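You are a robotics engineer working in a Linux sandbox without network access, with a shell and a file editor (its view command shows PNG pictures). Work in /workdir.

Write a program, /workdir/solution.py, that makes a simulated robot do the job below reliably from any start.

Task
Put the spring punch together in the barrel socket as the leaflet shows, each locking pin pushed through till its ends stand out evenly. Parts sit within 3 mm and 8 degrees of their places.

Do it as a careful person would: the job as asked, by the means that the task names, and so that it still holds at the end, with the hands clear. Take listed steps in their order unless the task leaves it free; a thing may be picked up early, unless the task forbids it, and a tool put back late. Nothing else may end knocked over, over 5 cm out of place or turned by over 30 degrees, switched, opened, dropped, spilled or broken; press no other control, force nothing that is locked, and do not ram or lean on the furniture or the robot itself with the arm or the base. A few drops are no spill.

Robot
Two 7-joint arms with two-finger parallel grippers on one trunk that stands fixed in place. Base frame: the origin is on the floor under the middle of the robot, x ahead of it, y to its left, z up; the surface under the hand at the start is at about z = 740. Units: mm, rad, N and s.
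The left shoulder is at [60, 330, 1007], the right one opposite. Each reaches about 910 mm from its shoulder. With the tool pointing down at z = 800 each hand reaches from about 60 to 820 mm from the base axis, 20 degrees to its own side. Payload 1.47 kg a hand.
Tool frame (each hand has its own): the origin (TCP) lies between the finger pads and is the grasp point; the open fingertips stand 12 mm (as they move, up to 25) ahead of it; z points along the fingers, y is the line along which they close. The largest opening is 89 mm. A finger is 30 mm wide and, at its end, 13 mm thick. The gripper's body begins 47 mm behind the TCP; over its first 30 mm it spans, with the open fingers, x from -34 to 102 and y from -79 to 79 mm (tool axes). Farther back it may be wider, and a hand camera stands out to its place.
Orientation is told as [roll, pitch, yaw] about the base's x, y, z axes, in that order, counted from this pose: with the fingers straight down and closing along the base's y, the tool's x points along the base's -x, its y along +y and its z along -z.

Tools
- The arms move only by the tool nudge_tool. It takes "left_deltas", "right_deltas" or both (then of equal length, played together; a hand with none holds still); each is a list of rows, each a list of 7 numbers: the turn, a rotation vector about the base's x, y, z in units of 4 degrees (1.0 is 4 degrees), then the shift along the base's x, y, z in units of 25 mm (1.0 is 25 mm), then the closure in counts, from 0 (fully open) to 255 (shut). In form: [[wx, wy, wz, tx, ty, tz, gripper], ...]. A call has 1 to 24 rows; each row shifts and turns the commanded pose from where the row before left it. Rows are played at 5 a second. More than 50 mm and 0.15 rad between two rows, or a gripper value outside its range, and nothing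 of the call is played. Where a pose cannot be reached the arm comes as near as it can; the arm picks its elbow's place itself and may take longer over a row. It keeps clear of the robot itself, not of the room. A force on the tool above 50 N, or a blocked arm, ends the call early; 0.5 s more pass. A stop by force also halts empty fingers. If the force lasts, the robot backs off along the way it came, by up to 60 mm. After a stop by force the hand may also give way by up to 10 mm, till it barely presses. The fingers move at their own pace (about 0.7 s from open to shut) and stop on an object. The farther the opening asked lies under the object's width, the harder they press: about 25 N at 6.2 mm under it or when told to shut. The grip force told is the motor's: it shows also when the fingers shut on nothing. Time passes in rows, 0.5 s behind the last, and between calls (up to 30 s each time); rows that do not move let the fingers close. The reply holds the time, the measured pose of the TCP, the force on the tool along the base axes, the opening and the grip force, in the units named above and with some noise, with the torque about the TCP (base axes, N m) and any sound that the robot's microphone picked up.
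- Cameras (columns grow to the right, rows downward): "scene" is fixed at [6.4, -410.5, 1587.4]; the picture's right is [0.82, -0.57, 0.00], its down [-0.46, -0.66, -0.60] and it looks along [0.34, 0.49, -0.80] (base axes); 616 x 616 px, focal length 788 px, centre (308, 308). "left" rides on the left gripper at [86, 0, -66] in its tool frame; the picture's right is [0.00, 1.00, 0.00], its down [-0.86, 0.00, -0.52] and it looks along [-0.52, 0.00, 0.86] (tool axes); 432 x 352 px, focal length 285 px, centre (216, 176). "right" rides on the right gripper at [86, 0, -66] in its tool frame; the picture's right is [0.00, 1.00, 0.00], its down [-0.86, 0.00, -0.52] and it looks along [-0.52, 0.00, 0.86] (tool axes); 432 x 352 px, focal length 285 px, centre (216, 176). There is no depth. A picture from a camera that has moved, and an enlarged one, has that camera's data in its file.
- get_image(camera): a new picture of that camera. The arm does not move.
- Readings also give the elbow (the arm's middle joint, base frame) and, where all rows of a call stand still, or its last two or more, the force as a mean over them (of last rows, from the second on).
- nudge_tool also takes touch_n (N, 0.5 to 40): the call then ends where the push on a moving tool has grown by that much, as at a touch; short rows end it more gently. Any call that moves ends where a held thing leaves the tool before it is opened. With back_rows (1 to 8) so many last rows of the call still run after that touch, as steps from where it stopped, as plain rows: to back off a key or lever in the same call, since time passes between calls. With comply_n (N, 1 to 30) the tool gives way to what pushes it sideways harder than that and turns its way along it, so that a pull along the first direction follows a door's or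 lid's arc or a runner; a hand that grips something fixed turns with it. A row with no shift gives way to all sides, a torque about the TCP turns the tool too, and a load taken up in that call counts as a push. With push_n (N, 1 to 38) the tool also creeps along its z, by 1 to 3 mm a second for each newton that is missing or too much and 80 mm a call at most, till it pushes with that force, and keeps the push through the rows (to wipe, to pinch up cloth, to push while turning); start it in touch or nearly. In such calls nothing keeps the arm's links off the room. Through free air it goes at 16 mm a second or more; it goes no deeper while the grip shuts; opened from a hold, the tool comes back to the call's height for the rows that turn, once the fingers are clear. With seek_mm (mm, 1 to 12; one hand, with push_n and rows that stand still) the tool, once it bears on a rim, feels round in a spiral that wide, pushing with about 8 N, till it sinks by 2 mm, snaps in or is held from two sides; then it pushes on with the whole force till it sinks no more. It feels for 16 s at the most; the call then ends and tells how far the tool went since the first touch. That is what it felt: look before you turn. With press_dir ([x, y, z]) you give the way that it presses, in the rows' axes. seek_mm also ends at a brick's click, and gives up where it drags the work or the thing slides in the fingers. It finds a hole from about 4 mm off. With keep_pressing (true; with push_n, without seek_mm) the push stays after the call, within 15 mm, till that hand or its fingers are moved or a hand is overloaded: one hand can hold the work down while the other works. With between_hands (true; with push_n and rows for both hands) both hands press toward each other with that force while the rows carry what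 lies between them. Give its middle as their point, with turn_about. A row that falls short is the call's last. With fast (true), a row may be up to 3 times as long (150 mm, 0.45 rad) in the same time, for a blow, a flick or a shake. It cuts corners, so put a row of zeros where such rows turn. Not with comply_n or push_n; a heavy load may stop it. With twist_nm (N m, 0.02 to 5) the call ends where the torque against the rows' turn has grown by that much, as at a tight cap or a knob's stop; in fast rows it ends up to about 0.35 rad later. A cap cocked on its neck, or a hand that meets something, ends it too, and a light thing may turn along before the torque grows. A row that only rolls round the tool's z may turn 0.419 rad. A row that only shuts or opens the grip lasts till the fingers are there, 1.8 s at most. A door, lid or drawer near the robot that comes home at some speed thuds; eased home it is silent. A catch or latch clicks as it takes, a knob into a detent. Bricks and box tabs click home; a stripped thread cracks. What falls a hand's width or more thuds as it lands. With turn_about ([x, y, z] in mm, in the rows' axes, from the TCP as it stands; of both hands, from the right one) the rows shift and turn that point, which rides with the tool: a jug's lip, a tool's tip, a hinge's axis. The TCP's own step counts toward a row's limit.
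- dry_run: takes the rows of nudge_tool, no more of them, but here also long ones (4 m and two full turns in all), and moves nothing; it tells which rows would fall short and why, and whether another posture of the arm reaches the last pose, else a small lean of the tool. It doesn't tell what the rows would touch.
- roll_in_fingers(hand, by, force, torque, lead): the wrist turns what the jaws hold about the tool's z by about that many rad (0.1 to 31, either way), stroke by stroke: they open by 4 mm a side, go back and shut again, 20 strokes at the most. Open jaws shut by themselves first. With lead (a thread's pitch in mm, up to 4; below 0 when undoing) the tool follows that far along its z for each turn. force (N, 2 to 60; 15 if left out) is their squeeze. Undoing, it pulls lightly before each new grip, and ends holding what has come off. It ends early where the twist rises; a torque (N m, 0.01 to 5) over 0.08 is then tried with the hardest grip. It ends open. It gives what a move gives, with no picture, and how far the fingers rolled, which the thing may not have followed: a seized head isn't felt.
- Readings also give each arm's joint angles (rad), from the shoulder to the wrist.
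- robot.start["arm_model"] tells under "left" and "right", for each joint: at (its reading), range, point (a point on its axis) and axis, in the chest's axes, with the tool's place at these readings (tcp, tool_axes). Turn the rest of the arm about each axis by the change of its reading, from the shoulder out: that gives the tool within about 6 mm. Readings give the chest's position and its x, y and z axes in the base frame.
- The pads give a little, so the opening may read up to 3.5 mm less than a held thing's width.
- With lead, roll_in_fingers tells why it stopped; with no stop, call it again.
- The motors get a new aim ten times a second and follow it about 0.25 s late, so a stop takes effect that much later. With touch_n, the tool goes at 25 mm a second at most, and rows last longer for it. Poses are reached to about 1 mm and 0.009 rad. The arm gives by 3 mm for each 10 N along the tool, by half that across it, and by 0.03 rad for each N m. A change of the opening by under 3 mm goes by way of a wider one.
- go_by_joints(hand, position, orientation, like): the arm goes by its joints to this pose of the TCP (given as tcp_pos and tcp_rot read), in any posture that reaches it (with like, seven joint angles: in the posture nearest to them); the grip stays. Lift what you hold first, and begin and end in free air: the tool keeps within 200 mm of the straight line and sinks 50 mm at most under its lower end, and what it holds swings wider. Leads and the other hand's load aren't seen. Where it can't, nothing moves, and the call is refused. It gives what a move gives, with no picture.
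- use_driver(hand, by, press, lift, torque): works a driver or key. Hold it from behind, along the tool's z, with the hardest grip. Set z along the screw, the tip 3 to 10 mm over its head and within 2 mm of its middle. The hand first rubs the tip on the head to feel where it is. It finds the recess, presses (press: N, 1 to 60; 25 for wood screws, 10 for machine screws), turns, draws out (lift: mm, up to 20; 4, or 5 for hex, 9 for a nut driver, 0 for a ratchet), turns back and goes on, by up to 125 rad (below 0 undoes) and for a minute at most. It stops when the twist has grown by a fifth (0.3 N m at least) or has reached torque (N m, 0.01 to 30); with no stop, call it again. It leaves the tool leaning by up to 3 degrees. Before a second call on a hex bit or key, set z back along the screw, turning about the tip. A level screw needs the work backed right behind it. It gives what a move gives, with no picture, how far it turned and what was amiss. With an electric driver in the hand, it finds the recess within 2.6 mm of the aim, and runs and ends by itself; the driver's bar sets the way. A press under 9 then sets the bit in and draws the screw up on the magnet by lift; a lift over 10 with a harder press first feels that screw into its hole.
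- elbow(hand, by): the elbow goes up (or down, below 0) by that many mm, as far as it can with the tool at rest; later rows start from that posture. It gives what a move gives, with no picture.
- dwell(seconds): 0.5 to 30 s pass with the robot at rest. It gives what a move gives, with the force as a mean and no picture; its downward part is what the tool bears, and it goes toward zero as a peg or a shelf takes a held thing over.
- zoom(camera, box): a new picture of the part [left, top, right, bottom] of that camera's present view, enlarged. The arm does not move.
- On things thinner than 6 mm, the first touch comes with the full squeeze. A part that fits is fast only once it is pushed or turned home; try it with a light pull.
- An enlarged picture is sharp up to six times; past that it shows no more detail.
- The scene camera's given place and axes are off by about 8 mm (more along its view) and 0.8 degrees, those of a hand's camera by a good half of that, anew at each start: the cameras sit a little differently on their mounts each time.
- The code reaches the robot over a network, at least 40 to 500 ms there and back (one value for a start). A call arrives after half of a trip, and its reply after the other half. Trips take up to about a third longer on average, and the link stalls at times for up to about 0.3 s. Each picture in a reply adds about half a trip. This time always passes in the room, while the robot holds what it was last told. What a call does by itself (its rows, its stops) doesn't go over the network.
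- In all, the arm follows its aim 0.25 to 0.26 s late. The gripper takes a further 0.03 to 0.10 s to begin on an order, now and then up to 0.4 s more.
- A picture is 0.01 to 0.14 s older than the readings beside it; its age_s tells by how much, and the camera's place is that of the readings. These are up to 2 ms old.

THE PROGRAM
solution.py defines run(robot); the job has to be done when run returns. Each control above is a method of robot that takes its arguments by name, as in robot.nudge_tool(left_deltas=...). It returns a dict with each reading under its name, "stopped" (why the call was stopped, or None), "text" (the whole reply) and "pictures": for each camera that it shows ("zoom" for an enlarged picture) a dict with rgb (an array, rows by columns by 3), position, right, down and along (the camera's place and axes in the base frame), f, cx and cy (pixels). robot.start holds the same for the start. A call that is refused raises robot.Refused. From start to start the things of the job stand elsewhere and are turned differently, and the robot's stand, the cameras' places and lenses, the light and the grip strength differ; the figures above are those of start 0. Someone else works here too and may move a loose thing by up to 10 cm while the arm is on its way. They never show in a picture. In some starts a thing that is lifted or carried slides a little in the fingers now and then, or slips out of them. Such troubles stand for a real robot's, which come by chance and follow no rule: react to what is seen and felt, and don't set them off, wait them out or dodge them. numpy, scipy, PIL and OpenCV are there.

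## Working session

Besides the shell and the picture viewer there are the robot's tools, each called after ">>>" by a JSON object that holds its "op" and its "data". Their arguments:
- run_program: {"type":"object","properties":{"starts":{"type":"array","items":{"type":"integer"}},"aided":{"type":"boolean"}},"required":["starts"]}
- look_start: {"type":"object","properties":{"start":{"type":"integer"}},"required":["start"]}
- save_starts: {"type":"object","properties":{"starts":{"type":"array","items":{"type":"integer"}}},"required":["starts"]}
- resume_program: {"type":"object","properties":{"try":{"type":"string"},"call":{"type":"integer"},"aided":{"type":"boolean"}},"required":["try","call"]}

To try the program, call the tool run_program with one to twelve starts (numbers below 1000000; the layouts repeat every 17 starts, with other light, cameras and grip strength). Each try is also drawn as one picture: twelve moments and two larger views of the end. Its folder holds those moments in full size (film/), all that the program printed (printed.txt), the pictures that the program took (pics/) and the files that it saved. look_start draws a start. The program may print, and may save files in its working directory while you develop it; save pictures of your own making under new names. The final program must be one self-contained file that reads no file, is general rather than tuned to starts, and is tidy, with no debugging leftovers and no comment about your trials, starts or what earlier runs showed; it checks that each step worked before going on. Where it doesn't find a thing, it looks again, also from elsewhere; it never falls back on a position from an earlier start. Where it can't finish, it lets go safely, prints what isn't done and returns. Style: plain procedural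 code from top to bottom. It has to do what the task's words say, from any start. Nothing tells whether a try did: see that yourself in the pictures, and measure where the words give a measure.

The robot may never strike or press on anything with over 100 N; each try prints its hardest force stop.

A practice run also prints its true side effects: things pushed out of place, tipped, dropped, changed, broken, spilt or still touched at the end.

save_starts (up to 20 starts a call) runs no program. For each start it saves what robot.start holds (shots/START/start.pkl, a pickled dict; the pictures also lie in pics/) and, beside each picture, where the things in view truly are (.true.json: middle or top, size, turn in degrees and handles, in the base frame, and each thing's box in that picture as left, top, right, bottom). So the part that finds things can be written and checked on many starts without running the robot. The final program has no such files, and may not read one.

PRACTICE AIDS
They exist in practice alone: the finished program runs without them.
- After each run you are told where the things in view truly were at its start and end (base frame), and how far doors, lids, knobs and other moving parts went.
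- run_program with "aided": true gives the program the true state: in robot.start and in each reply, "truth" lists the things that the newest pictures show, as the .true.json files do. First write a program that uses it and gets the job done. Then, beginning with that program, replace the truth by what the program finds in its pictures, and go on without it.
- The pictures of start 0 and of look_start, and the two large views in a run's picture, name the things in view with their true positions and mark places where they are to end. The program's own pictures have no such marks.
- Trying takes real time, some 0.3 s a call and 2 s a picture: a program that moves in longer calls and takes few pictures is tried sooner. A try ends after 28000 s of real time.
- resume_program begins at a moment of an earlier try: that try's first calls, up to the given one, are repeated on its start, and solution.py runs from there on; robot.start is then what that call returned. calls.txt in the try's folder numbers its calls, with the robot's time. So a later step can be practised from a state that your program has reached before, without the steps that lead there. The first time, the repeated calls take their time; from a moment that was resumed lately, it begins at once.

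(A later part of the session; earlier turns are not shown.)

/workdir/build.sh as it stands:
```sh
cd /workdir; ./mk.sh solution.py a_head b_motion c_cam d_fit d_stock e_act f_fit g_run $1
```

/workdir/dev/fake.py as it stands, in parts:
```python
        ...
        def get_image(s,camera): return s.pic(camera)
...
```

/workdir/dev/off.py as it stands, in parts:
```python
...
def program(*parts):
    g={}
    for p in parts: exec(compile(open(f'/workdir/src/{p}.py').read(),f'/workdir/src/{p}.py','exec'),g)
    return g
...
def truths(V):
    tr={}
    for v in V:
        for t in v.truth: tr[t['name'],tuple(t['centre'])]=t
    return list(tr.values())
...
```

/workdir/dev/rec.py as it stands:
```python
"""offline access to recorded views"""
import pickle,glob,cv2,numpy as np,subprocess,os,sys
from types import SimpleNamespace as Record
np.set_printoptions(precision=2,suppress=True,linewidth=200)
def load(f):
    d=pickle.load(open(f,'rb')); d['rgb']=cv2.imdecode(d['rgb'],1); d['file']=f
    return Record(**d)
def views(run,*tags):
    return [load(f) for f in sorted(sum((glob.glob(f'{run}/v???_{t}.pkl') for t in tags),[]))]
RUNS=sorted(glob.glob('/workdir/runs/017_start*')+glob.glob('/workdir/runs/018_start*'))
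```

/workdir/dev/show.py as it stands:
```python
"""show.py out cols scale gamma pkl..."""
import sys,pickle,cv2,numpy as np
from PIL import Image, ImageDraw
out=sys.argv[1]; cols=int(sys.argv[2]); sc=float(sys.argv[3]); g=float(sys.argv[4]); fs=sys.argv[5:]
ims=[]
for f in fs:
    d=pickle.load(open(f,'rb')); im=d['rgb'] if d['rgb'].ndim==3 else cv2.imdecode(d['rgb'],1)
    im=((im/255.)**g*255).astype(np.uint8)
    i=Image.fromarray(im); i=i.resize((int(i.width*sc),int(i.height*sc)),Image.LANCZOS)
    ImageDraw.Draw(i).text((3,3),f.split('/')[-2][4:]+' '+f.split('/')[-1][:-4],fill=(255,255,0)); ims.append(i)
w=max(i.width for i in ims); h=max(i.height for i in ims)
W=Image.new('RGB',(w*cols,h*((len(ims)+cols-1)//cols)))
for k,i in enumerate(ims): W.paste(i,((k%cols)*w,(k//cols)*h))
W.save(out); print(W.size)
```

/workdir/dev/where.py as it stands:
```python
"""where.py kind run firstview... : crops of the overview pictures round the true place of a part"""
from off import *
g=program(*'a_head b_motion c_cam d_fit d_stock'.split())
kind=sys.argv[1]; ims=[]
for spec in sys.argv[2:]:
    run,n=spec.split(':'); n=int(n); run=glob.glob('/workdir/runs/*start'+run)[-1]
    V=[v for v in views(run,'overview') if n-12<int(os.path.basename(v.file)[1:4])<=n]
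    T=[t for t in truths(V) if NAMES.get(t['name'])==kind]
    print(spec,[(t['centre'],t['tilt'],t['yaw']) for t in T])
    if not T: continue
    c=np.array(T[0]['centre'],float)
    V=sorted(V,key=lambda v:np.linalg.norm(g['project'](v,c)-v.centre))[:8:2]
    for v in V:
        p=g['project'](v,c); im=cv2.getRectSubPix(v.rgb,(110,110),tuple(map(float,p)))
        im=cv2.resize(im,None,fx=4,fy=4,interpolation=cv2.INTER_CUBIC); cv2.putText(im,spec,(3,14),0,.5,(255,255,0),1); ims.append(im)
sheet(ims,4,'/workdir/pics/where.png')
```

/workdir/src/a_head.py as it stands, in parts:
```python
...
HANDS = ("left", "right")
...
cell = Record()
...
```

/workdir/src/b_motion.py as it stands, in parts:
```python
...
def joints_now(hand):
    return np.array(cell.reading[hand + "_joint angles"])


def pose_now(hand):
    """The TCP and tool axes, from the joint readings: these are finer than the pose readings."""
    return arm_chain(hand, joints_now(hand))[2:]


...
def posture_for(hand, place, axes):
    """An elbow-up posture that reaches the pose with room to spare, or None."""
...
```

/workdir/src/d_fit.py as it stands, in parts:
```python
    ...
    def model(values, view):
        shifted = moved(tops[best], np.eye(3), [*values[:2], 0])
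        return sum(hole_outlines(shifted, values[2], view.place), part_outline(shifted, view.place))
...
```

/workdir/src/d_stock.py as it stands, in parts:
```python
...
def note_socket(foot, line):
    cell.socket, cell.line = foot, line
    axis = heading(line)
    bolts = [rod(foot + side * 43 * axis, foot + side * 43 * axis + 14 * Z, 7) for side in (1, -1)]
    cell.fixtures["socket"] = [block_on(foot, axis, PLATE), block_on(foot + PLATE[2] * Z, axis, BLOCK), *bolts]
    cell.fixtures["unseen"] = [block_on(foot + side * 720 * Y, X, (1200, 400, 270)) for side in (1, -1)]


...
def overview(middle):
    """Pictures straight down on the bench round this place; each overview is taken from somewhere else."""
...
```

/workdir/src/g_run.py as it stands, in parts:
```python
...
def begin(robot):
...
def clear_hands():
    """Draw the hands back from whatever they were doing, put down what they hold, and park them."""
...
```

View /workdir/runs/023_start179/film.png

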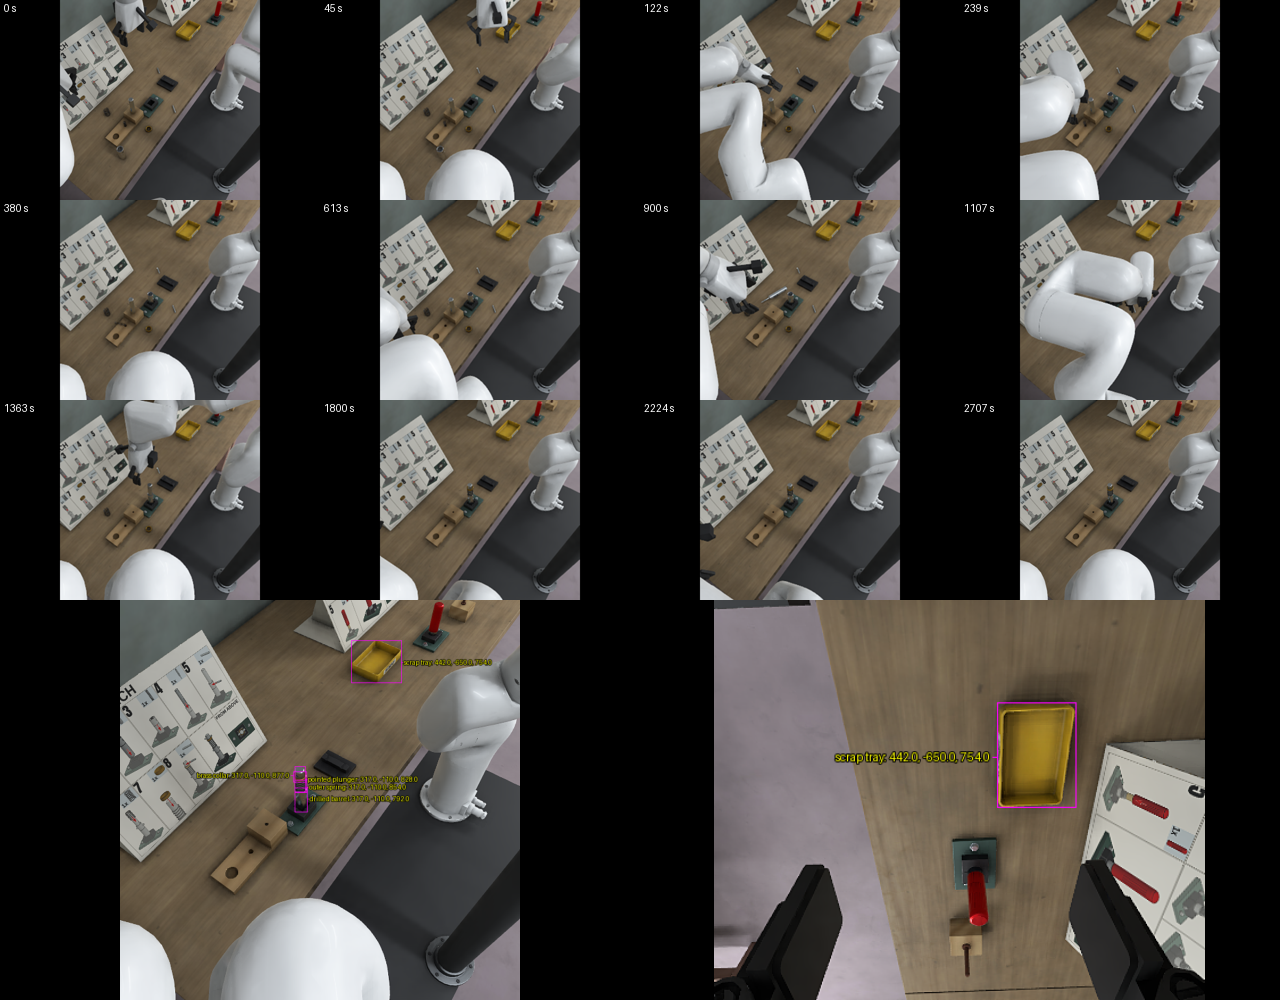

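```bash
cd /workdir && ./py - <<'E'
from off import *
g=program(*'a_head b_motion c_cam d_fit d_stock'.split()); cell=g['cell']
d=pickle.load(open(f'runs/023_start170/cell_467.pkl','rb')); vars(cell).update(d)
def info(h,p,A):
    q=g['posture_for'](h,p,A)
    if q is None: return None
    pts=g['arm_chain'](h,q)[0]; return q,pts[3],pts[4],np.linalg.norm((pts[4]-g['shoulder'](h))[:2])
print(cell.model['left']['range'].T, cell.model['left']['point'])
for run,c in (('023_start170',467),('023_start171',548),('023_start176',815),('023_start179',909)):
    d=pickle.load(open(f'runs/{run}/cell_{c}.pkl','rb')); print(run,info('left',*d['aim']['left']))
L=[]
for f in glob.glob('runs/02[123]_start*/v*.pkl'):
    d=pickle.load(open(f,'rb')); r=info(d['hand'],d['tcp'],d['tool'])
    if r: L.append((r[0][1],d['hand'],f[5:],r[1],r[2],r[3],d['tcp']))
L.sort(key=lambda l:l[0]); print(len(L))
for l in L[:300:12]: print(round(l[0],2),*l[1:])
print('inward elbows')
L.sort(key=lambda l:abs(l[3][1])); 
for l in L[:100:12]: print(round(l[0],2),*l[1:])
E
cat start0/pics/000_scene.json | head -30
```

```text
[[-3.05 -2.02 -3.05 -0.05 -3.05 -1.66 -3.05]
 [ 3.05  2.06  3.05  3.16  3.05  3.11  3.05]] [[ 60.  330.    0. ]
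 [ 60.  330.    0. ]
 [  7.3 374.1 284.8]
 [ 53.4 351.9 296.8]
 [366.9 194.5 282.1]
 [366.9 194.5 282.1]
 [434.4 159.5 185.1]]
023_start170 (array([ 1.  , -0.89,  0.01,  2.69, -0.17,  0.82,  0.36]), array([ -45.39,  493.47, 1232.25]), array([ 141.47,  196.24, 1229.65]), np.float64(156.6180768970651))
023_start171 (array([ 1.09, -0.51,  0.04,  2.45, -0.27,  0.7 ,  0.54]), array([  13.39,  414.92, 1288.38]), array([ 165.5 ,  102.9 , 1235.67]), np.float64(250.40705298596546))
023_start176 (array([ 1.04, -0.84,  0.02,  2.66, -0.2 ,  0.81,  0.41]), array([ -34.45,  487.82, 1240.96]), array([ 141.08,  183.9 , 1231.02]), np.float64(167.08615759408733))
023_start179 (array([ 1.05, -0.59,  0.03,  2.51, -0.24,  0.72,  0.48]), array([  -1.21,  433.33, 1279.28]), array([ 165.45,  127.44, 1235.33]), np.float64(228.36387202935254))
4780
-1.04 right 023_start175/v154_examine.pkl [-162.46 -366.85 1201.16] [ 183.63 -309.51 1184.78] 125.316099672055 [ 259.17 -297.06  938.15]
-0.94 left 023_start176/v212_overview.pkl [-101.19  203.61 1222.9 ] [ 156.66  430.88 1294.55] 139.70885651296035 [ 218.59  340.7  1060.63]
-0.89 left 023_start176/v086_overview.pkl [-109.79  236.16 1232.68] [ 182.93  421.75 1288.77] 153.392152859402 [ 249.52  326.5  1058.16]
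-0.83 right 021_start140/v057_examine.pkl [ -40.9  -480.31 1243.14] [ 145.05 -203.02 1134.21] 152.82989549223575 [ 187.67 -141.1   887.15]
-0.81 right 021_start145/v061_examine.pkl [ -35.97 -476.72 1247.41] [ 145.91 -198.53 1134.  ] 157.05275114931945 [ 188.54 -134.08  887.59]
-0.78 right 022_start158/v105_examine.pkl [-109.08 -314.99 1251.38] [ 220.16 -344.2  1132.7 ] 160.78630378679802 [ 296.84 -351.17  886.22]
-0.77 right 022_start168/v050_overview.pkl [ -53.75 -208.22 1253.51] [ 169.73 -475.64 1296.87] 182.35084820301503 [ 222.26 -396.2  1056.82]
-0.76 right 023_start171/v059_overview.pkl [ -52.74 -209.82 1254.75] [ 171.37 -476.56 1298.98] 184.07171906581544 [ 221.57 -397.13 1058.42]
-0.76 right 022_start168/v140_overview.pkl [ -60.69 -220.16 1255.8 ] [ 182.81 -469.66 1298.09] 185.9763821076316 [ 239.03 -386.77 1060.05]
-0.75 right 023_start176/v144_overview.pkl [   5.85 -482.67 1256.58] [ 112.75 -148.57 1239.69] 188.93781899447887 [ 211.43    6.85 1058.59]
-0.75 right 022_start159/v012_overview.pkl [ -70.04 -235.74 1257.47] [ 199.36 -458.01 1294.26] 189.22882875332107 [ 259.57 -370.88 1058.72]
-0.74 right 021_start137/v012_overview.pkl [ -69.32 -236.5  1258.13] [ 200.23 -458.76 1293.81] 190.37829095251226 [ 261.55 -370.89 1058.83]
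-0.73 left 023_start176/v227_overview.pkl [ -77.39  254.95 1260.09] [ 217.8   442.83 1288.92] 193.9926094754593 [ 283.03  349.26 1057.23]
-0.71 left 023_start176/v112_overview.pkl [ -87.98  361.94 1263.21] [ 258.16  311.32 1293.15] 199.03911171491637 [ 239.25  201.88 1060.  ]
-0.7 right 023_start179/v119_overview.pkl [ -30.96 -211.22 1264.19] [ 166.63 -499.15 1301.43] 199.95238595895444 [ 212.11 -423.8  1058.63]
-0.7 left 023_start178/v226_overview.pkl [ -87.45  327.53 1265.48] [ 261.    354.03 1299.37] 202.4347014332987 [ 243.16  260.22 1059.43]
-0.69 right 023_start180/v103_overview.pkl [ -28.31 -213.36 1266.09] [ 167.98 -502.36 1301.92] 203.38952548458326 [ 210.76 -426.6  1058.76]
-0.69 right 021_start145/v018_getbearings.pkl [ -36.28 -439.15 1266.51] [ 151.83 -183.62 1116.01] 172.8022014074365 [ 283.7  -109.4   906.72]
-0.68 right 021_start147/v018_getbearings.pkl [ -38.43 -435.24 1267.32] [ 156.12 -185.64 1115.08] 173.43841941764302 [ 289.1  -110.76  906.73]
-0.68 right 023_start173/v102_examine.pkl [ -79.01 -297.3  1268.03] [ 237.19 -371.45 1134.42] 181.97183138173628 [ 310.1  -389.62  887.37]
-0.67 right 022_start160/v048_overview.pkl [ -77.85 -364.36 1268.43] [ 267.18 -303.5  1292.7 ] 208.86337346220893 [ 247.66 -193.36 1059.93]
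-0.67 right 023_start176/v119_overview.pkl [ -77.69 -299.62 1269.01] [ 259.69 -391.41 1301.92] 208.91981199117424 [ 238.85 -311.18 1057.33]
-0.67 right 023_start179/v282_overview.pkl [ -79.81 -339.29 1269.48] [ 270.38 -338.45 1295.93] 210.5488210016012 [ 252.93 -239.45 1058.04]
-0.66 left 022_start164/v083_overview.pkl [ -78.87  321.37 1270.06] [ 268.5   363.56 1298.74] 211.1876692176506 [ 249.43  272.2  1057.95]
-0.66 right 022_start153/v083_overview.pkl [ -76.75 -314.7  1270.81] [ 268.09 -373.   1302.79] 212.48528414149717 [ 248.68 -285.21 1060.69]
inward elbows
0.82 left 021_start140/v078_lastlook.pkl [ 135.06   90.81 1167.43] [ 231.82 -218.34 1032.03] 574.6325766320226 [ 254.   -291.79  785.45]
0.65 left 022_start154/v082_examine.pkl [ 175.98  143.75 1208.07] [ 345.49 -128.88 1065.89] 540.4405811756537 [ 385.66 -194.77  819.29]
0.64 left 023_start173/v108_examine.pkl [ 196.99  161.87 1210.81] [ 405.35  -93.8  1090.45] 546.6966325357085 [ 453.96 -151.14  843.32]
0.5 left 022_start156/v064_examine.pkl [ 158.89  172.68 1239.46] [ 332.35 -103.61 1109.63] 512.0442060783296 [ 373.18 -169.84  863.39]
0.69 right 022_start156/v080_examine.pkl [ 224.57 -174.64 1200.19] [ 460.37   47.76 1065.02] 550.4533770622392 [516.88  99.5  818.16]
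0.57 left 022_start158/v099_examine.pkl [ 196.45  181.76 1226.04] [ 408.31  -48.74 1067.12] 514.5516902372133 [ 459.62 -105.52  820.41]
0.84 right 023_start184/v073_examine.pkl [ 269.36 -186.65 1162.48] [ 559.03   11.72 1154.21] 604.8184257713332 [622.33  55.46 907.69]
0.36 left 022_start164/v022_getbearings.pkl [ 117.86  189.92 1263.11] [ 236.73 -100.11 1104.91] 465.00723123636914 [ 290.62 -137.85  855.19]
0.62 left 022_start152/v065_examine.pkl [ 221.57  190.83 1214.6 ] [ 467.05  -20.97 1079.87] 537.4671764581612 [524.32 -71.97 833.2 ]
{"position": [6.4, -410.5, 1587.4], "right": [0.8201, -0.5723, 0.0], "down": [-0.4584, -0.6569, -0.5987], "along": [0.3426, 0.491, -0.801], "f": 787.5, "cx": 308.0, "cy": 308.0, "age_s": 0.11}
```

```bash
cd /workdir && cat mk.sh; cat > src/x_exp.py <<'E'


def run(robot):
    np.set_printoptions(precision=2, suppress=True, linewidth=200)
    begin(robot)
    print(robot.start["pictures"]["scene"]["position"])
    clear_hands()
    note_socket(np.array([317.06, -9.96, 740.]), np.pi / 2)
    cell.mount = {hand: np.zeros(6) for hand in HANDS}
    cell.overviews = cell.attempt = 5
    inner = play
    def spy(hand, poses, **options):
        try:
            return inner(hand, poses, **options)
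        finally:
            r = cell.reading
            print(hand, pose_now(hand)[0], joints_now(hand), r[hand + "_elbow"], r[hand + "_force"], posture_for(hand, *pose_now(hand)), r["stopped"])
    globals()["play"] = spy
    try:
        overview(cell.socket)
    except Setback as e:
        print(e, cell.reading["text"])
        robot.get_image(camera="scene")
        robot.get_image(camera="right")
E
./build.sh x_exp
```

```text
#!/bin/bash
out=$1; shift; : > $out.tmp
for p in "$@"; do cat /workdir/src/$p.py >> $out.tmp; done; mv $out.tmp $out
```

>>> {"op": "run_program", "data": {"starts": [170], "aided": true}}

```text
start 170: the program ran to its end; ended at 22 s after 18 calls; force stops 0; side effects: fan is still touched; picture: runs/024_start170/film.png
truly, at the start (base frame, mm): drilled barrel middle [449.0, 73.0, 782.0], turned -78.0 degrees; return spring middle [374.0, 162.0, 768.0], turned -88.0 degrees; pointed plunger middle [375.0, 104.0, 816.0], turned -88.0 degrees; locking pin middle [241.0, -180.0, 743.0], turned -90.0 degrees; outer spring middle [423.0, -129.0, 759.0], turned 65.0 degrees; brass collar middle [254.0, 58.0, 744.0], turned -128.0 degrees; locking pin middle [238.0, -117.0, 743.0], turned 158.0 degrees; plunger stand middle [374.0, 164.0, 765.0], turned -88.0 degrees; pin rest middle [327.0, -160.0, 752.0], turned -90.0 degrees; leaflet middle [653.0, -10.0, 873.0], turned -99.0 degrees
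truly, at the end (base frame, mm): drilled barrel middle [449.0, 73.0, 782.0], turned -78.0 degrees; return spring middle [374.0, 162.0, 768.0], turned -88.0 degrees; pointed plunger middle [375.0, 104.0, 816.0], turned -88.0 degrees; locking pin middle [241.0, -180.0, 743.0], turned -90.0 degrees; outer spring middle [423.0, -129.0, 759.0], turned 65.0 degrees; brass collar middle [254.0, 58.0, 744.0], turned -128.0 degrees; locking pin middle [238.0, -117.0, 743.0], turned 158.0 degrees; plunger stand middle [374.0, 164.0, 765.0], turned -88.0 degrees; scrap tray middle [442.0, -550.0, 754.0], turned -90.0 degrees; pin rest middle [327.0, -160.0, 752.0], turned -90.0 degrees; leaflet middle [641.0, -750.0, 873.0], turned -90.0 degrees
[  18.3  602.5 1369.9]
left [ 466.35  340.12 1059.7 ] [-0.32 -0.17 -0.    2.01  0.52  1.49 -1.99] [62.4, 332.0, 1306.3] [-0.5, -0.2, 0.3] [-0.25 -0.17 -0.07  2.01  0.51  1.49 -1.99] None
left [ 465.76  198.77 1057.82] [-0.17 -0.25  0.18  2.12  0.61  1.32 -1.74] [39.1, 319.2, 1304.4] [-1.5, -0.9, 0.1] [ 0.11 -0.24 -0.07  2.12  0.56  1.28 -1.7 ] None
left [ 436.26   49.22 1060.37] [-0.17 -0.54  0.69  2.35  0.66  0.76 -0.59] [-49.0, 277.6, 1279.4] [-0.2, 0.2, 0.5] [ 0.64 -0.41 -0.01  2.39  0.09  0.62 -0.18] None
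left [ 261.9    49.34 1058.34] [ 0.14 -1.16  0.62  2.64  0.75  1.05 -0.37] [-191.8, 335.3, 1166.4] [0.0, -0.4, -0.7] [ 1.01 -0.9   0.01  2.69 -0.19  0.83  0.37] stopped in row 5 (left hand): the arm was blocked; the commanded pose is now the measured one
stopped in row 5 (left hand): the arm was blocked; the commanded pose is now the measured one time_s: 21.6
left_tcp_pos: [262.2, 48.5, 1058.7]
left_tcp_rot: [-0.004, 0.551, 2.4]
left_force: [0.0, -0.4, -0.7]
left_wrist_torque: [0.03, 0.01, -0.01]
left_grip_width: 89.0
left_grip_force: 0.0
left_joint angles: [0.136, -1.155, 0.621, 2.639, 0.749, 1.054, -0.37]
left_elbow: [-191.8, 335.3, 1166.4]
right_tcp_pos: [340.7, -560.1, 1086.3]
right_tcp_rot: [0.0, -0.002, -1.602]
right_force: [0.5, -0.9, 0.7]
right_wrist_torque: [-0.01, 0.0, -0.01]
right_grip_width: 88.7
right_grip_force: 0.1
right_joint angles: [-0.693, -0.391, 0.005, 2.089, 0.002, 1.443, -2.229]
right_elbow: [10.5, -289.7, 1299.3]
left joints allow a turn about the tool's z of: [4.189, -3.665]
the left upper arm leant on something, up to 31 N
chest position: [0.8, -1.3, 1006.9]
chest axes: [[1.0, 0.0, -0.0001], [0.0, 1.0, 0.0003], [0.0001, -0.0003, 1.0]]
stops so far: 1
stopped in row 5 (left hand): the arm was blocked; the commanded pose is now the measured one
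```

View /workdir/runs/024_start170/film.png

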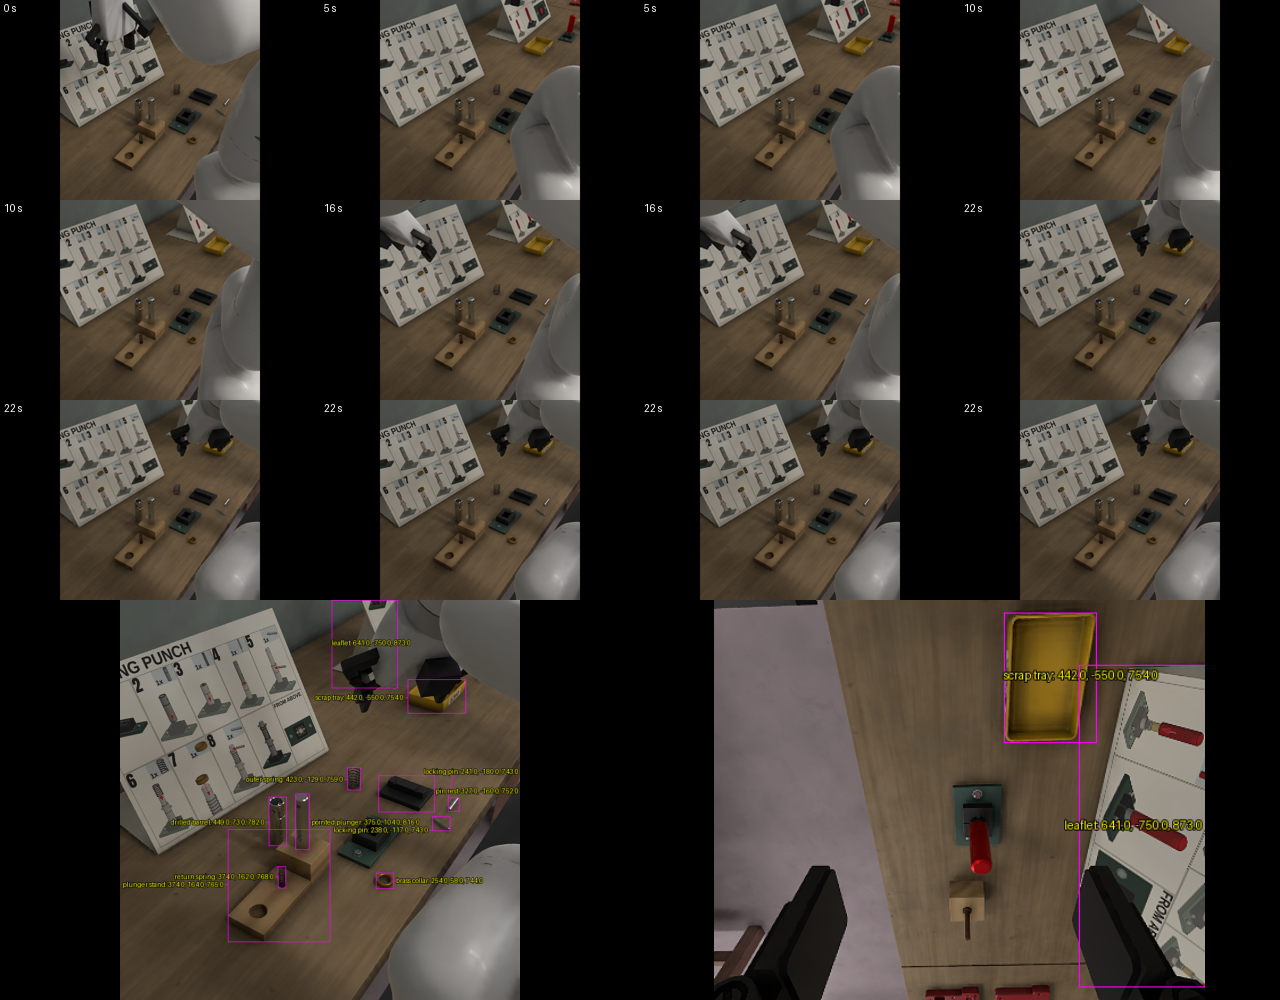

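```bash
cd /workdir && ./py - <<'E'
import pickle
for n in range(17):
    d=pickle.load(open(f'shots/{n}/start.pkl','rb')); print(n,d['pictures']['scene']['position'],d['left_elbow'],d['right_elbow'],d['chest position'])
E
```

```text
0 [   6.4 -410.5 1587.4] [57.1, 345.1, 1302.1] [69.9, -470.7, 1269.3] [0.1, -0.7, 1007.3]
1 [  -5.7  194.5 1678. ] [9.1, 385.5, 1294.8] [23.0, -433.3, 1285.7] [0.4, 0.2, 1007.3]
2 [-164.7  277.8 1473.4] [47.6, 346.6, 1304.8] [58.1, -486.9, 1257.7] [0.3, 0.3, 1007.4]
3 [-106.2  291.9 1516.7] [45.6, 365.9, 1302.1] [36.7, -516.2, 1238.2] [0.8, 0.9, 1007.7]
4 [-152.6  374.1 1559.3] [76.9, 509.4, 1241.8] [77.0, -317.2, 1306.1] [0.9, 0.2, 1007.0]
5 [  50.    56.4 1698.6] [58.9, 352.9, 1304.5] [86.4, -432.4, 1282.7] [0.6, -1.3, 1007.7]
6 [ 150.4 -696.8 1338.2] [66.5, 471.9, 1267.7] [48.4, -369.3, 1301.8] [0.2, -0.6, 1007.1]
7 [  12.1  141.4 1711. ] [3.3, 388.0, 1293.5] [45.3, -379.7, 1297.8] [0.2, -0.2, 1006.7]
8 [  -7.   297.2 1614.4] [40.4, 408.5, 1293.3] [28.0, -440.8, 1279.2] [-0.2, 0.0, 1005.5]
9 [ -33.3 -180.  1687.4] [79.0, 340.3, 1304.2] [82.3, -442.0, 1283.2] [-0.3, -0.3, 1006.3]
10 [ 125.2 -805.4 1322.3] [52.4, 354.8, 1305.6] [81.7, -441.0, 1282.6] [0.4, -0.5, 1006.5]
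11 [ 238.3 -766.8 1330.6] [52.2, 339.3, 1303.3] [62.5, -483.3, 1262.2] [-0.2, -1.6, 1006.5]
12 [  48.6   69.5 1709.4] [54.7, 351.3, 1301.1] [28.9, -418.2, 1289.5] [0.5, 0.4, 1007.7]
13 [-145.4  290.5 1518.6] [45.8, 361.1, 1304.2] [69.7, -463.3, 1274.3] [0.3, -0.6, 1006.5]
14 [ 457.2  685.5 1339.7] [45.4, 360.4, 1303.5] [87.3, -421.7, 1291.7] [-0.6, 0.4, 1007.3]
15 [-206.9  320.7 1463.9] [43.8, 394.1, 1297.6] [94.5, -506.8, 1245.5] [-0.0, 0.1, 1005.7]
16 [ 291.4  749.7 1339.1] [13.0, 419.8, 1287.9] [77.2, -323.7, 1303.4] [1.1, -0.4, 1007.2]
```

```bash
cd /workdir && grep -h "sag" runs/02[0-3]*/log.txt | awk '{print $5}' | sort -n | uniq -c | tr '\n' ';'; echo; grep -h "picked .* return spring" runs/02[0-3]*/log.txt | cut -c20-120 | sort | head -50; grep -B3 -A3 "SLID \[-0.1 -0.6 21.2\]\|SLID \[-3.1  6.4 22.4\]" runs/018*/printed.txt | cut -c1-200
```

```text
      2 -3.0;     35 -2.0;    109 -1.0;     29 0.0;      4 1.0;      1 27.0;      1 28.0;
icked left return spring [ 0.1  0.  35.3] [  0.2   0.  -57.3] yaw 135 w 9.6
icked left return spring [-0.4  0.  33.4] [-39.9   0.  -41.1] yaw -134 w 9.4
icked left return spring [-0.8  0.  33.9] [-40.3   0.  -40.7] yaw -173 w 9.4
icked left return spring [-0.9  0.  35.6] [  0.1   0.  -57.3] yaw -135 w 9.7
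icked left return spring [-1.5  0.  34.1] [ -0.1   0.  -57.3] yaw 90 w 9.4
icked left return spring [-13.    0.   22.1] [37.7  0.  43.2] yaw 22 w 9.1
icked left return spring [-4.3  0.  34.1] [ 29.9   0.  -48.9] yaw 75 w 9.5
icked left return spring [-4.6  0.  34. ] [ 29.9   0.  -48.9] yaw 75 w 9.6
icked left return spring [-4.7  0.  34.9] [ 30.    0.  -48.8] yaw 75 w 8.9
icked left return spring [-4.9  0.  33.1] [ 30.1   0.  -48.8] yaw 75 w 9.2
icked left return spring [-4.9  0.  34.5] [ 30.1   0.  -48.8] yaw 60 w 9.4
icked left return spring [-5.   0.  33.9] [ 29.7   0.  -49. ] yaw 90 w 9.4
icked left return spring [-5.   0.  34.5] [ 30.    0.  -48.8] yaw 60 w 9.4
icked left return spring [-5.1  0.  33.8] [ 29.6   0.  -49.1] yaw 90 w 9.1
icked left return spring [-5.2  0.  33.2] [ 29.7   0.  -49. ] yaw 60 w 9.4
icked left return spring [-5.2  0.  33.6] [ 29.7   0.  -49. ] yaw 75 w 8.9
icked left return spring [-5.3  0.  32.7] [ 30.    0.  -48.8] yaw 90 w 9.7
icked left return spring [-5.3  0.  33.2] [ 30.1   0.  -48.8] yaw 75 w 9.5
icked left return spring [-5.3  0.  34.3] [ 29.6   0.  -49. ] yaw 75 w 9.4
icked left return spring [-5.3  0.  34.6] [ 29.7   0.  -49. ] yaw 90 w 9.5
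icked left return spring [-5.4  0.  34.1] [ 29.7   0.  -49. ] yaw 75 w 9.1
icked left return spring [-5.6  0.  32.5] [ 30.2   0.  -48.7] yaw 75 w 9.0
icked left return spring [-5.6  0.  33.1] [ 29.8   0.  -49. ] yaw 76 w 9.5
icked left return spring [-5.6  0.  33.4] [ 30.    0.  -48.8] yaw 75 w 9.8
icked left return spring [-5.7  0.  33.6] [ 30.    0.  -48.8] yaw 75 w 8.9
icked left return spring [-5.8  0.  33.4] [ 29.9   0.  -48.9] yaw 75 w 9.2
icked left return spring [-5.9  0.  33.1] [ 30.    0.  -48.8] yaw 75 w 9.6
icked left return spring [-6.   0.  34.7] [ 29.9   0.  -48.9] yaw 75 w 9.4
icked left return spring [-6.1  0.  32.5] [ 30.3   0.  -48.6] yaw 90 w 9.2
icked left return spring [-6.1  0.  34.8] [ 30.4   0.  -48.5] yaw 75 w 9.4
icked left return spring [-6.1  0.  34.9] [ 30.    0.  -48.8] yaw 76 w 9.5
icked left return spring [-6.2  0.  33.2] [ 30.1   0.  -48.8] yaw 75 w 9.2
icked left return spring [-6.3  0.  33.3] [ 30.2   0.  -48.7] yaw 90 w 9.5
icked left return spring [-6.5  0.  34.5] [ 30.    0.  -48.8] yaw 75 w 9.4
icked left return spring [-6.8  0.  33.5] [ 30.    0.  -48.8] yaw 75 w 9.6
icked left return spring [-6.9  0.  33.7] [ 29.8   0.  -48.9] yaw 90 w 9.3
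picked left return spring [-3.9  0.  35.1] [-31.2   0.  -48.1] yaw 1 w 9.3
picked right return spring [ 1.7  0.  31.9] [-47.2   0.  -32.5] yaw 160 w 9.3
runs/018_start108/printed.txt-  azimuth plunger -99
runs/018_start108/printed.txt-  hold plunger False believed [ 0.1  0.  70.1] [ -0.1   0.  -57.3] true [ 0.1  0.6 70.1] tilt 0 yaw 6 w 18.1 call 237
runs/018_start108/printed.txt-  hold plunger lifted believed [ 0.1  0.  70.1] [ -0.1   0.  -57.3] true [-0.1 -0.6 91.3] tilt 0 yaw 7 w 18.1 call 239
runs/018_start108/printed.txt:   SLID [-0.1 -0.6 21.2]
runs/018_start108/printed.txt-   STOP 240 stopped in row 7 (left hand): the held thing left the tool; the commanded pose is now the measured one
runs/018_start108/printed.txt-   NOTE 240 heard: thud, thud
runs/018_start108/printed.txt-SETBACK stopped in row 7 (left hand): the held thing left the tool; the commanded pose is now the measured one call 240
--
runs/018_start112/printed.txt-  azimuth barrel 10
runs/018_start112/printed.txt-  hold barrel False believed [-0.8  0.  44.1] [  0.3   0.  -57.3] true [-1.1  0.6 43.1] tilt 0 yaw 175 w 24.6 call 107
runs/018_start112/printed.txt-  hold barrel lifted believed [-0.8  0.  44.1] [  0.3   0.  -57.3] true [-3.9  6.4 66.5] tilt 8 yaw 168 w 0.0 call 109
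runs/018_start112/printed.txt:   SLID [-3.1  6.4 22.4]
runs/018_start112/printed.txt-   STOP 110 stopped in row 3 (right hand): the held thing left the tool; the commanded pose is now the measured one
runs/018_start112/printed.txt-SETBACK stopped in row 3 (right hand): the held thing left the tool; the commanded pose is now the measured one call 110
runs/018_start112/printed.txt-survey: [('barrel', [385.0, -91.0, 782.0]), ('return spring', [377.0, 70.0, 768.0]), ('plunger', [377.0, 12.0, 816.0]), ('pin', [259.0, 49.0, 743.0]), ('outer spring', [2
```

```bash
cd /workdir && ./py dev/where.py "outer spring" 173:123 173:135 && cp pics/where.png pics/where2.png && ./py dev/show.py pics/a.png 3 1.3 0.8 runs/023_start171/v06[0-4]*.pkl runs/023_start171/v098*.pkl runs/023_start171/v115*.pkl runs/023_start182/v10[56]*.pkl
```

```text
173:123 [([196.0, -199.0, 752.0], 90, 177.0)]
173:135 [([196.0, -199.0, 752.0], 90, 177.0)]
(1683, 1371)
```

View /workdir/pics/where2.png

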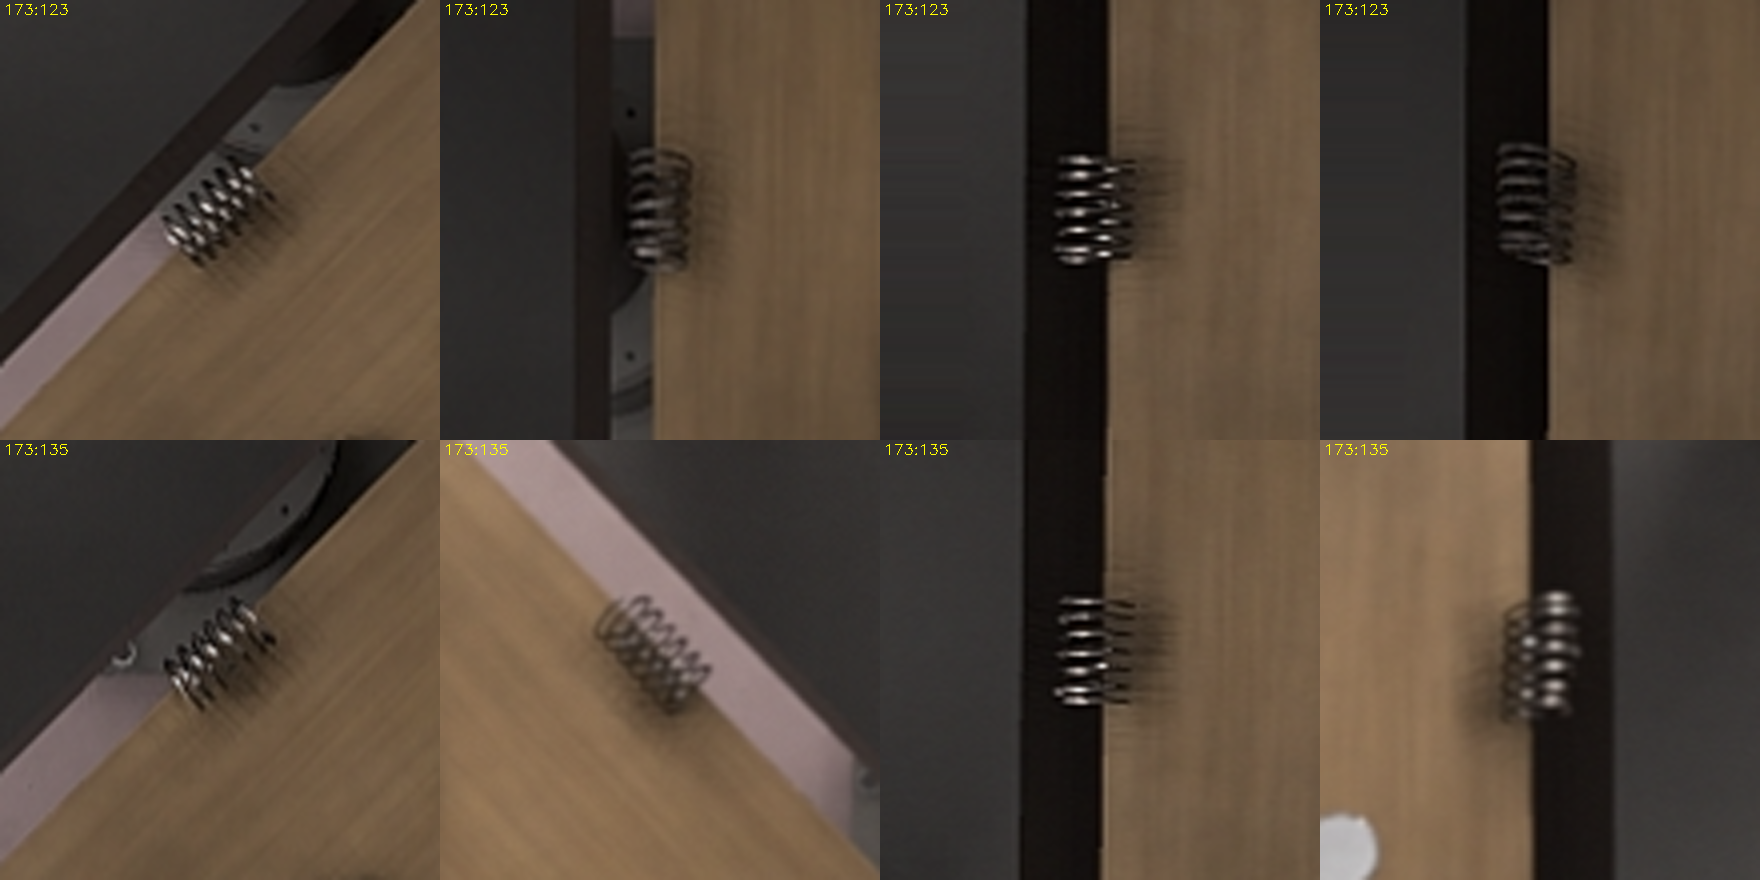

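View /workdir/pics/a.png

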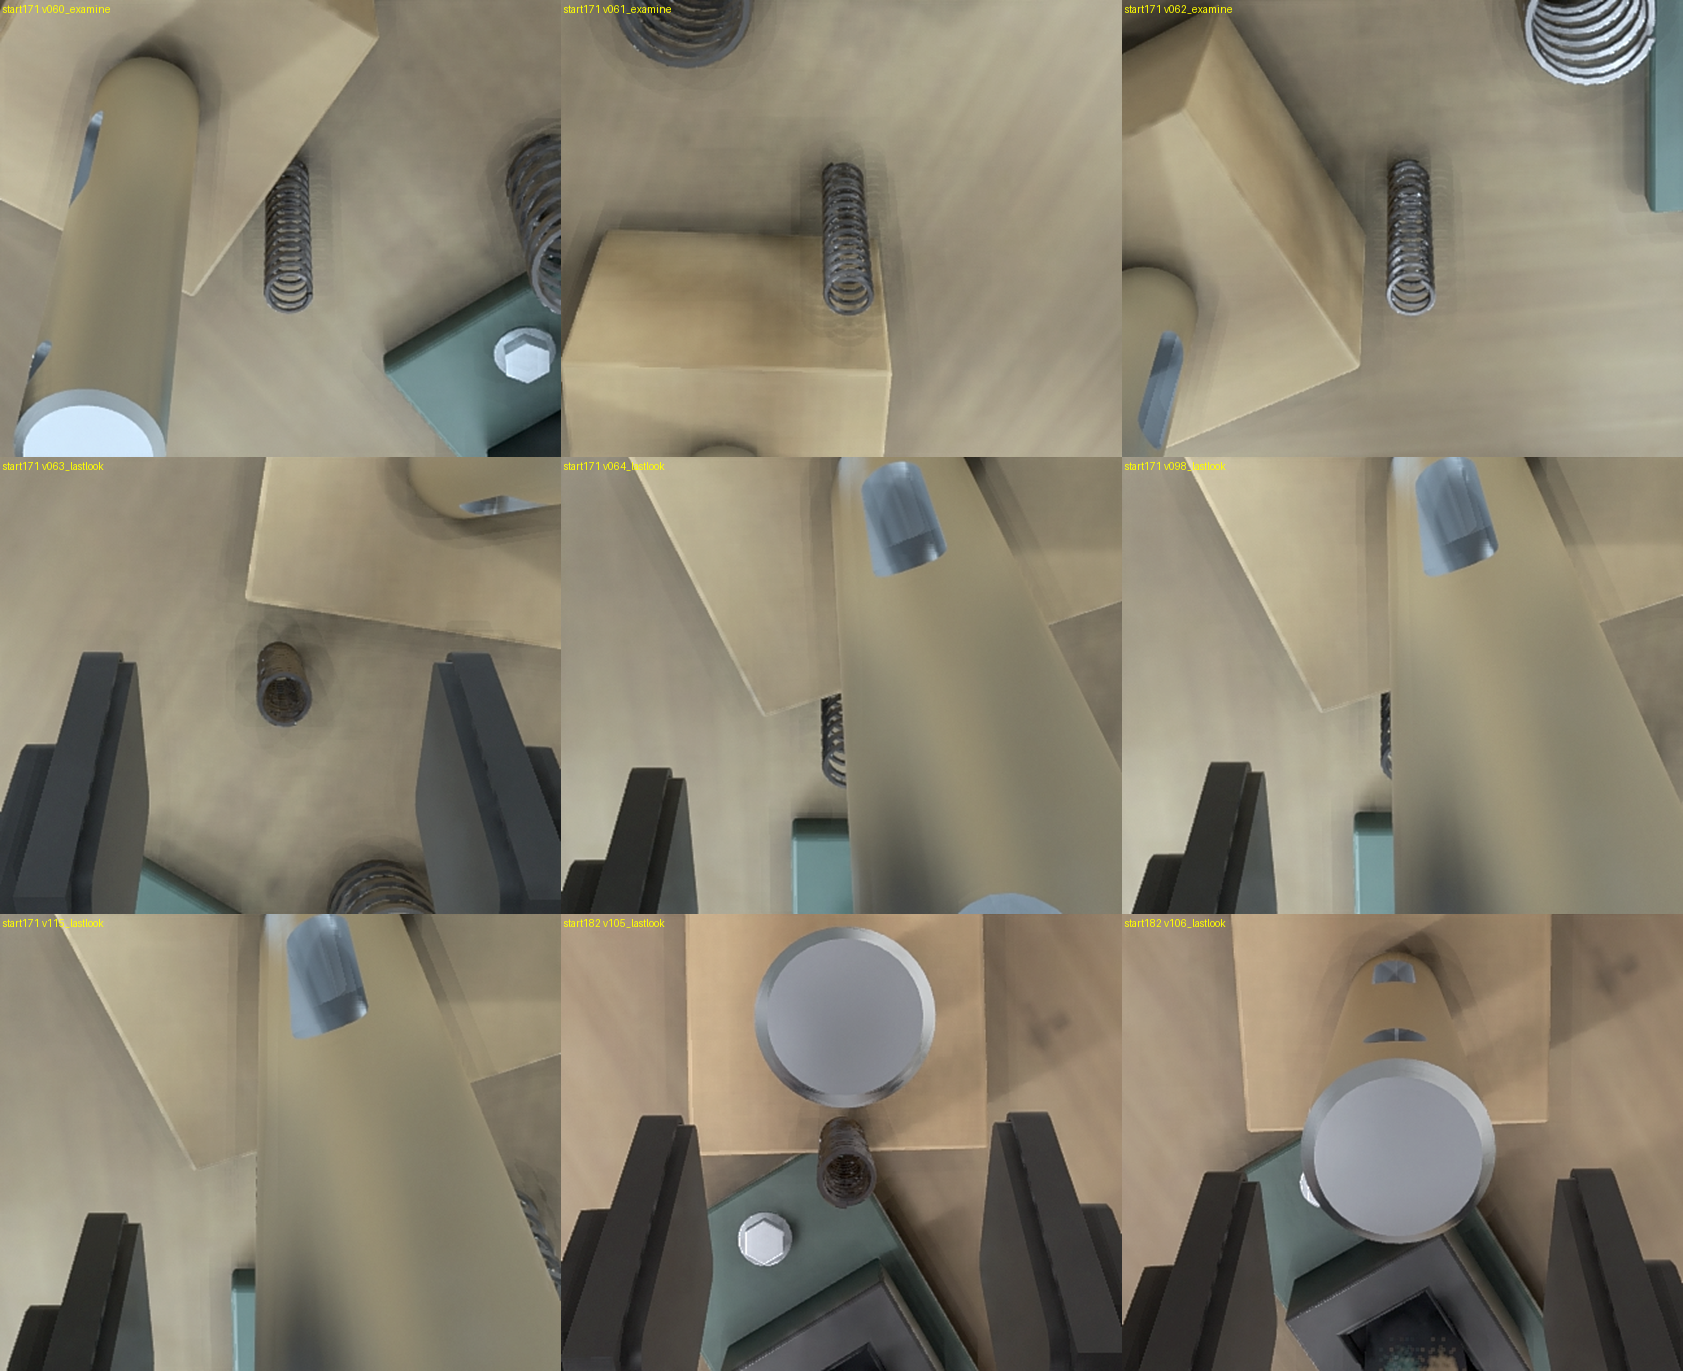

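```bash
cd /workdir && grep -B6 -A8 "sag 2[78]" runs/02[0-3]*/log.txt | cut -c1-220
```

```text
runs/023_start173/log.txt-[93 t141 v27]    stock return spring at [394.5  39.1 768. ] err [ 0.5 -1.9  0. ] tilt 0/0 0.53
runs/023_start173/log.txt-[93 t141 v27]   stock done True 12 ['robot', 'socket', 'unseen', 'leaflet', 'rest', 'stand'] cpu 44
runs/023_start173/log.txt-[93 t141 v27] == make_room  cpu 44
runs/023_start173/log.txt-[93 t141 v27] == do_step barrel  cpu 45
runs/023_start173/log.txt-[107 t192 v30]    examine barrel at [482.5  62.4 782.5] err [ 0.5 -0.6  0.5] tilt 0/0 bore err -1.6 0.77
runs/023_start173/log.txt-[117 t207 v31]    last look left barrel at [481.1  63.9 782.5] err [-0.9  0.9  0.5] tilt 0/0 bore err -1.6 0.86
runs/023_start173/log.txt:[128 t219 v32]    sag 27.0 barrel at [482.5  62.8 783.7] err [ 0.5 -0.2  0.7] tilt 0/0 bore err -1.7
runs/023_start173/log.txt:[131 t221 v33]    sag 28.0 barrel at [481.8  62.6 802.5] err [-0.2 -0.4  0.5] tilt 0/0 bore err -1.5
runs/023_start173/log.txt-[131 t221 v33]    picked left barrel [ 1.6  0.  31.8] [  0.1   0.  -57.3] yaw 105 w 24.9
runs/023_start173/log.txt-[139 t232 v34]    sag -1.0 barrel at [ 316.9 -110.1  837.1] err [-1.1 -1.1  0.1] tilt 0/0 bore err -1.7
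runs/023_start173/log.txt-[157 t252 v34]     touch short by [-0.2  0.1 -2.1] [-1.1, 0.1, -2.3] [ 317.5 -110.2  792.6]
runs/023_start173/log.txt-[157 t252 v34]    lower_in True [ 317.4 -110.   812.5] [ 317.5 -110.2  792.6]
runs/023_start173/log.txt-[169 t267 v37]   in place True barrel at [ 316.9 -109.3  792.5] err [-0.1  0.7  0.5] tilt 0/0 bore err -0.7 0.89 [0.0] off axis [-0.2  0.3  0. ]
runs/023_start173/log.txt-[172 t270 v38]    bore light -0.46
runs/023_start173/log.txt-[172 t270 v38] == do_step return spring  cpu 47
runs/023_start173/log.txt-[182 t291 v41]    examine return spring at [394.4  41.5 768. ] err [0.4 0.5 0. ] tilt 0/0 0.56
```

```bash
cd /workdir && ./py - <<'E'
from off import *
import json
t=[t for t in json.load(open(glob.glob('shots/1/pics/*scene*.true.json')[0])) ] if glob.glob('shots/1/pics/*scene*.true.json') else None
print([ (x['name'],x.get('size')) for x in (t if isinstance(t,list) else t['things'])])
g=program(*'a_head b_motion c_cam d_fit d_stock'.split())
for run in sorted(glob.glob('runs/02[23]_start*')):
    tr=[t for t in truths(views(run,'overview')[:12]) if t['name']=='plunger stand']
    o=run[5:]
    last=None
    for f in sorted(glob.glob(run+'/cell_*.pkl'),key=lambda f:int(f.split('_')[-1][:-4])):
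        d=pickle.load(open(f,'rb'))
        if 'stand' in d['fixtures'] and tr:
            s=d['fixtures']['stand'][0]; a=g['heading'](np.radians(tr[0]['yaw'])); e=s.middle-tr[0]['centre']
            r=' (%.0f %.0f %.0f°)'%(e@a,e@np.cross([0,0,1],a),np.degrees(g['wrap'](g['azimuth'](s.axes[:,0])-np.radians(tr[0]['yaw']))))
            if r!=last: o+=r
            last=r
    print(o)
E
```

```text
Traceback (most recent call last):
  File "<stdin>", line 4, in <module>
TypeError: string indices must be integers, not 'str'
```

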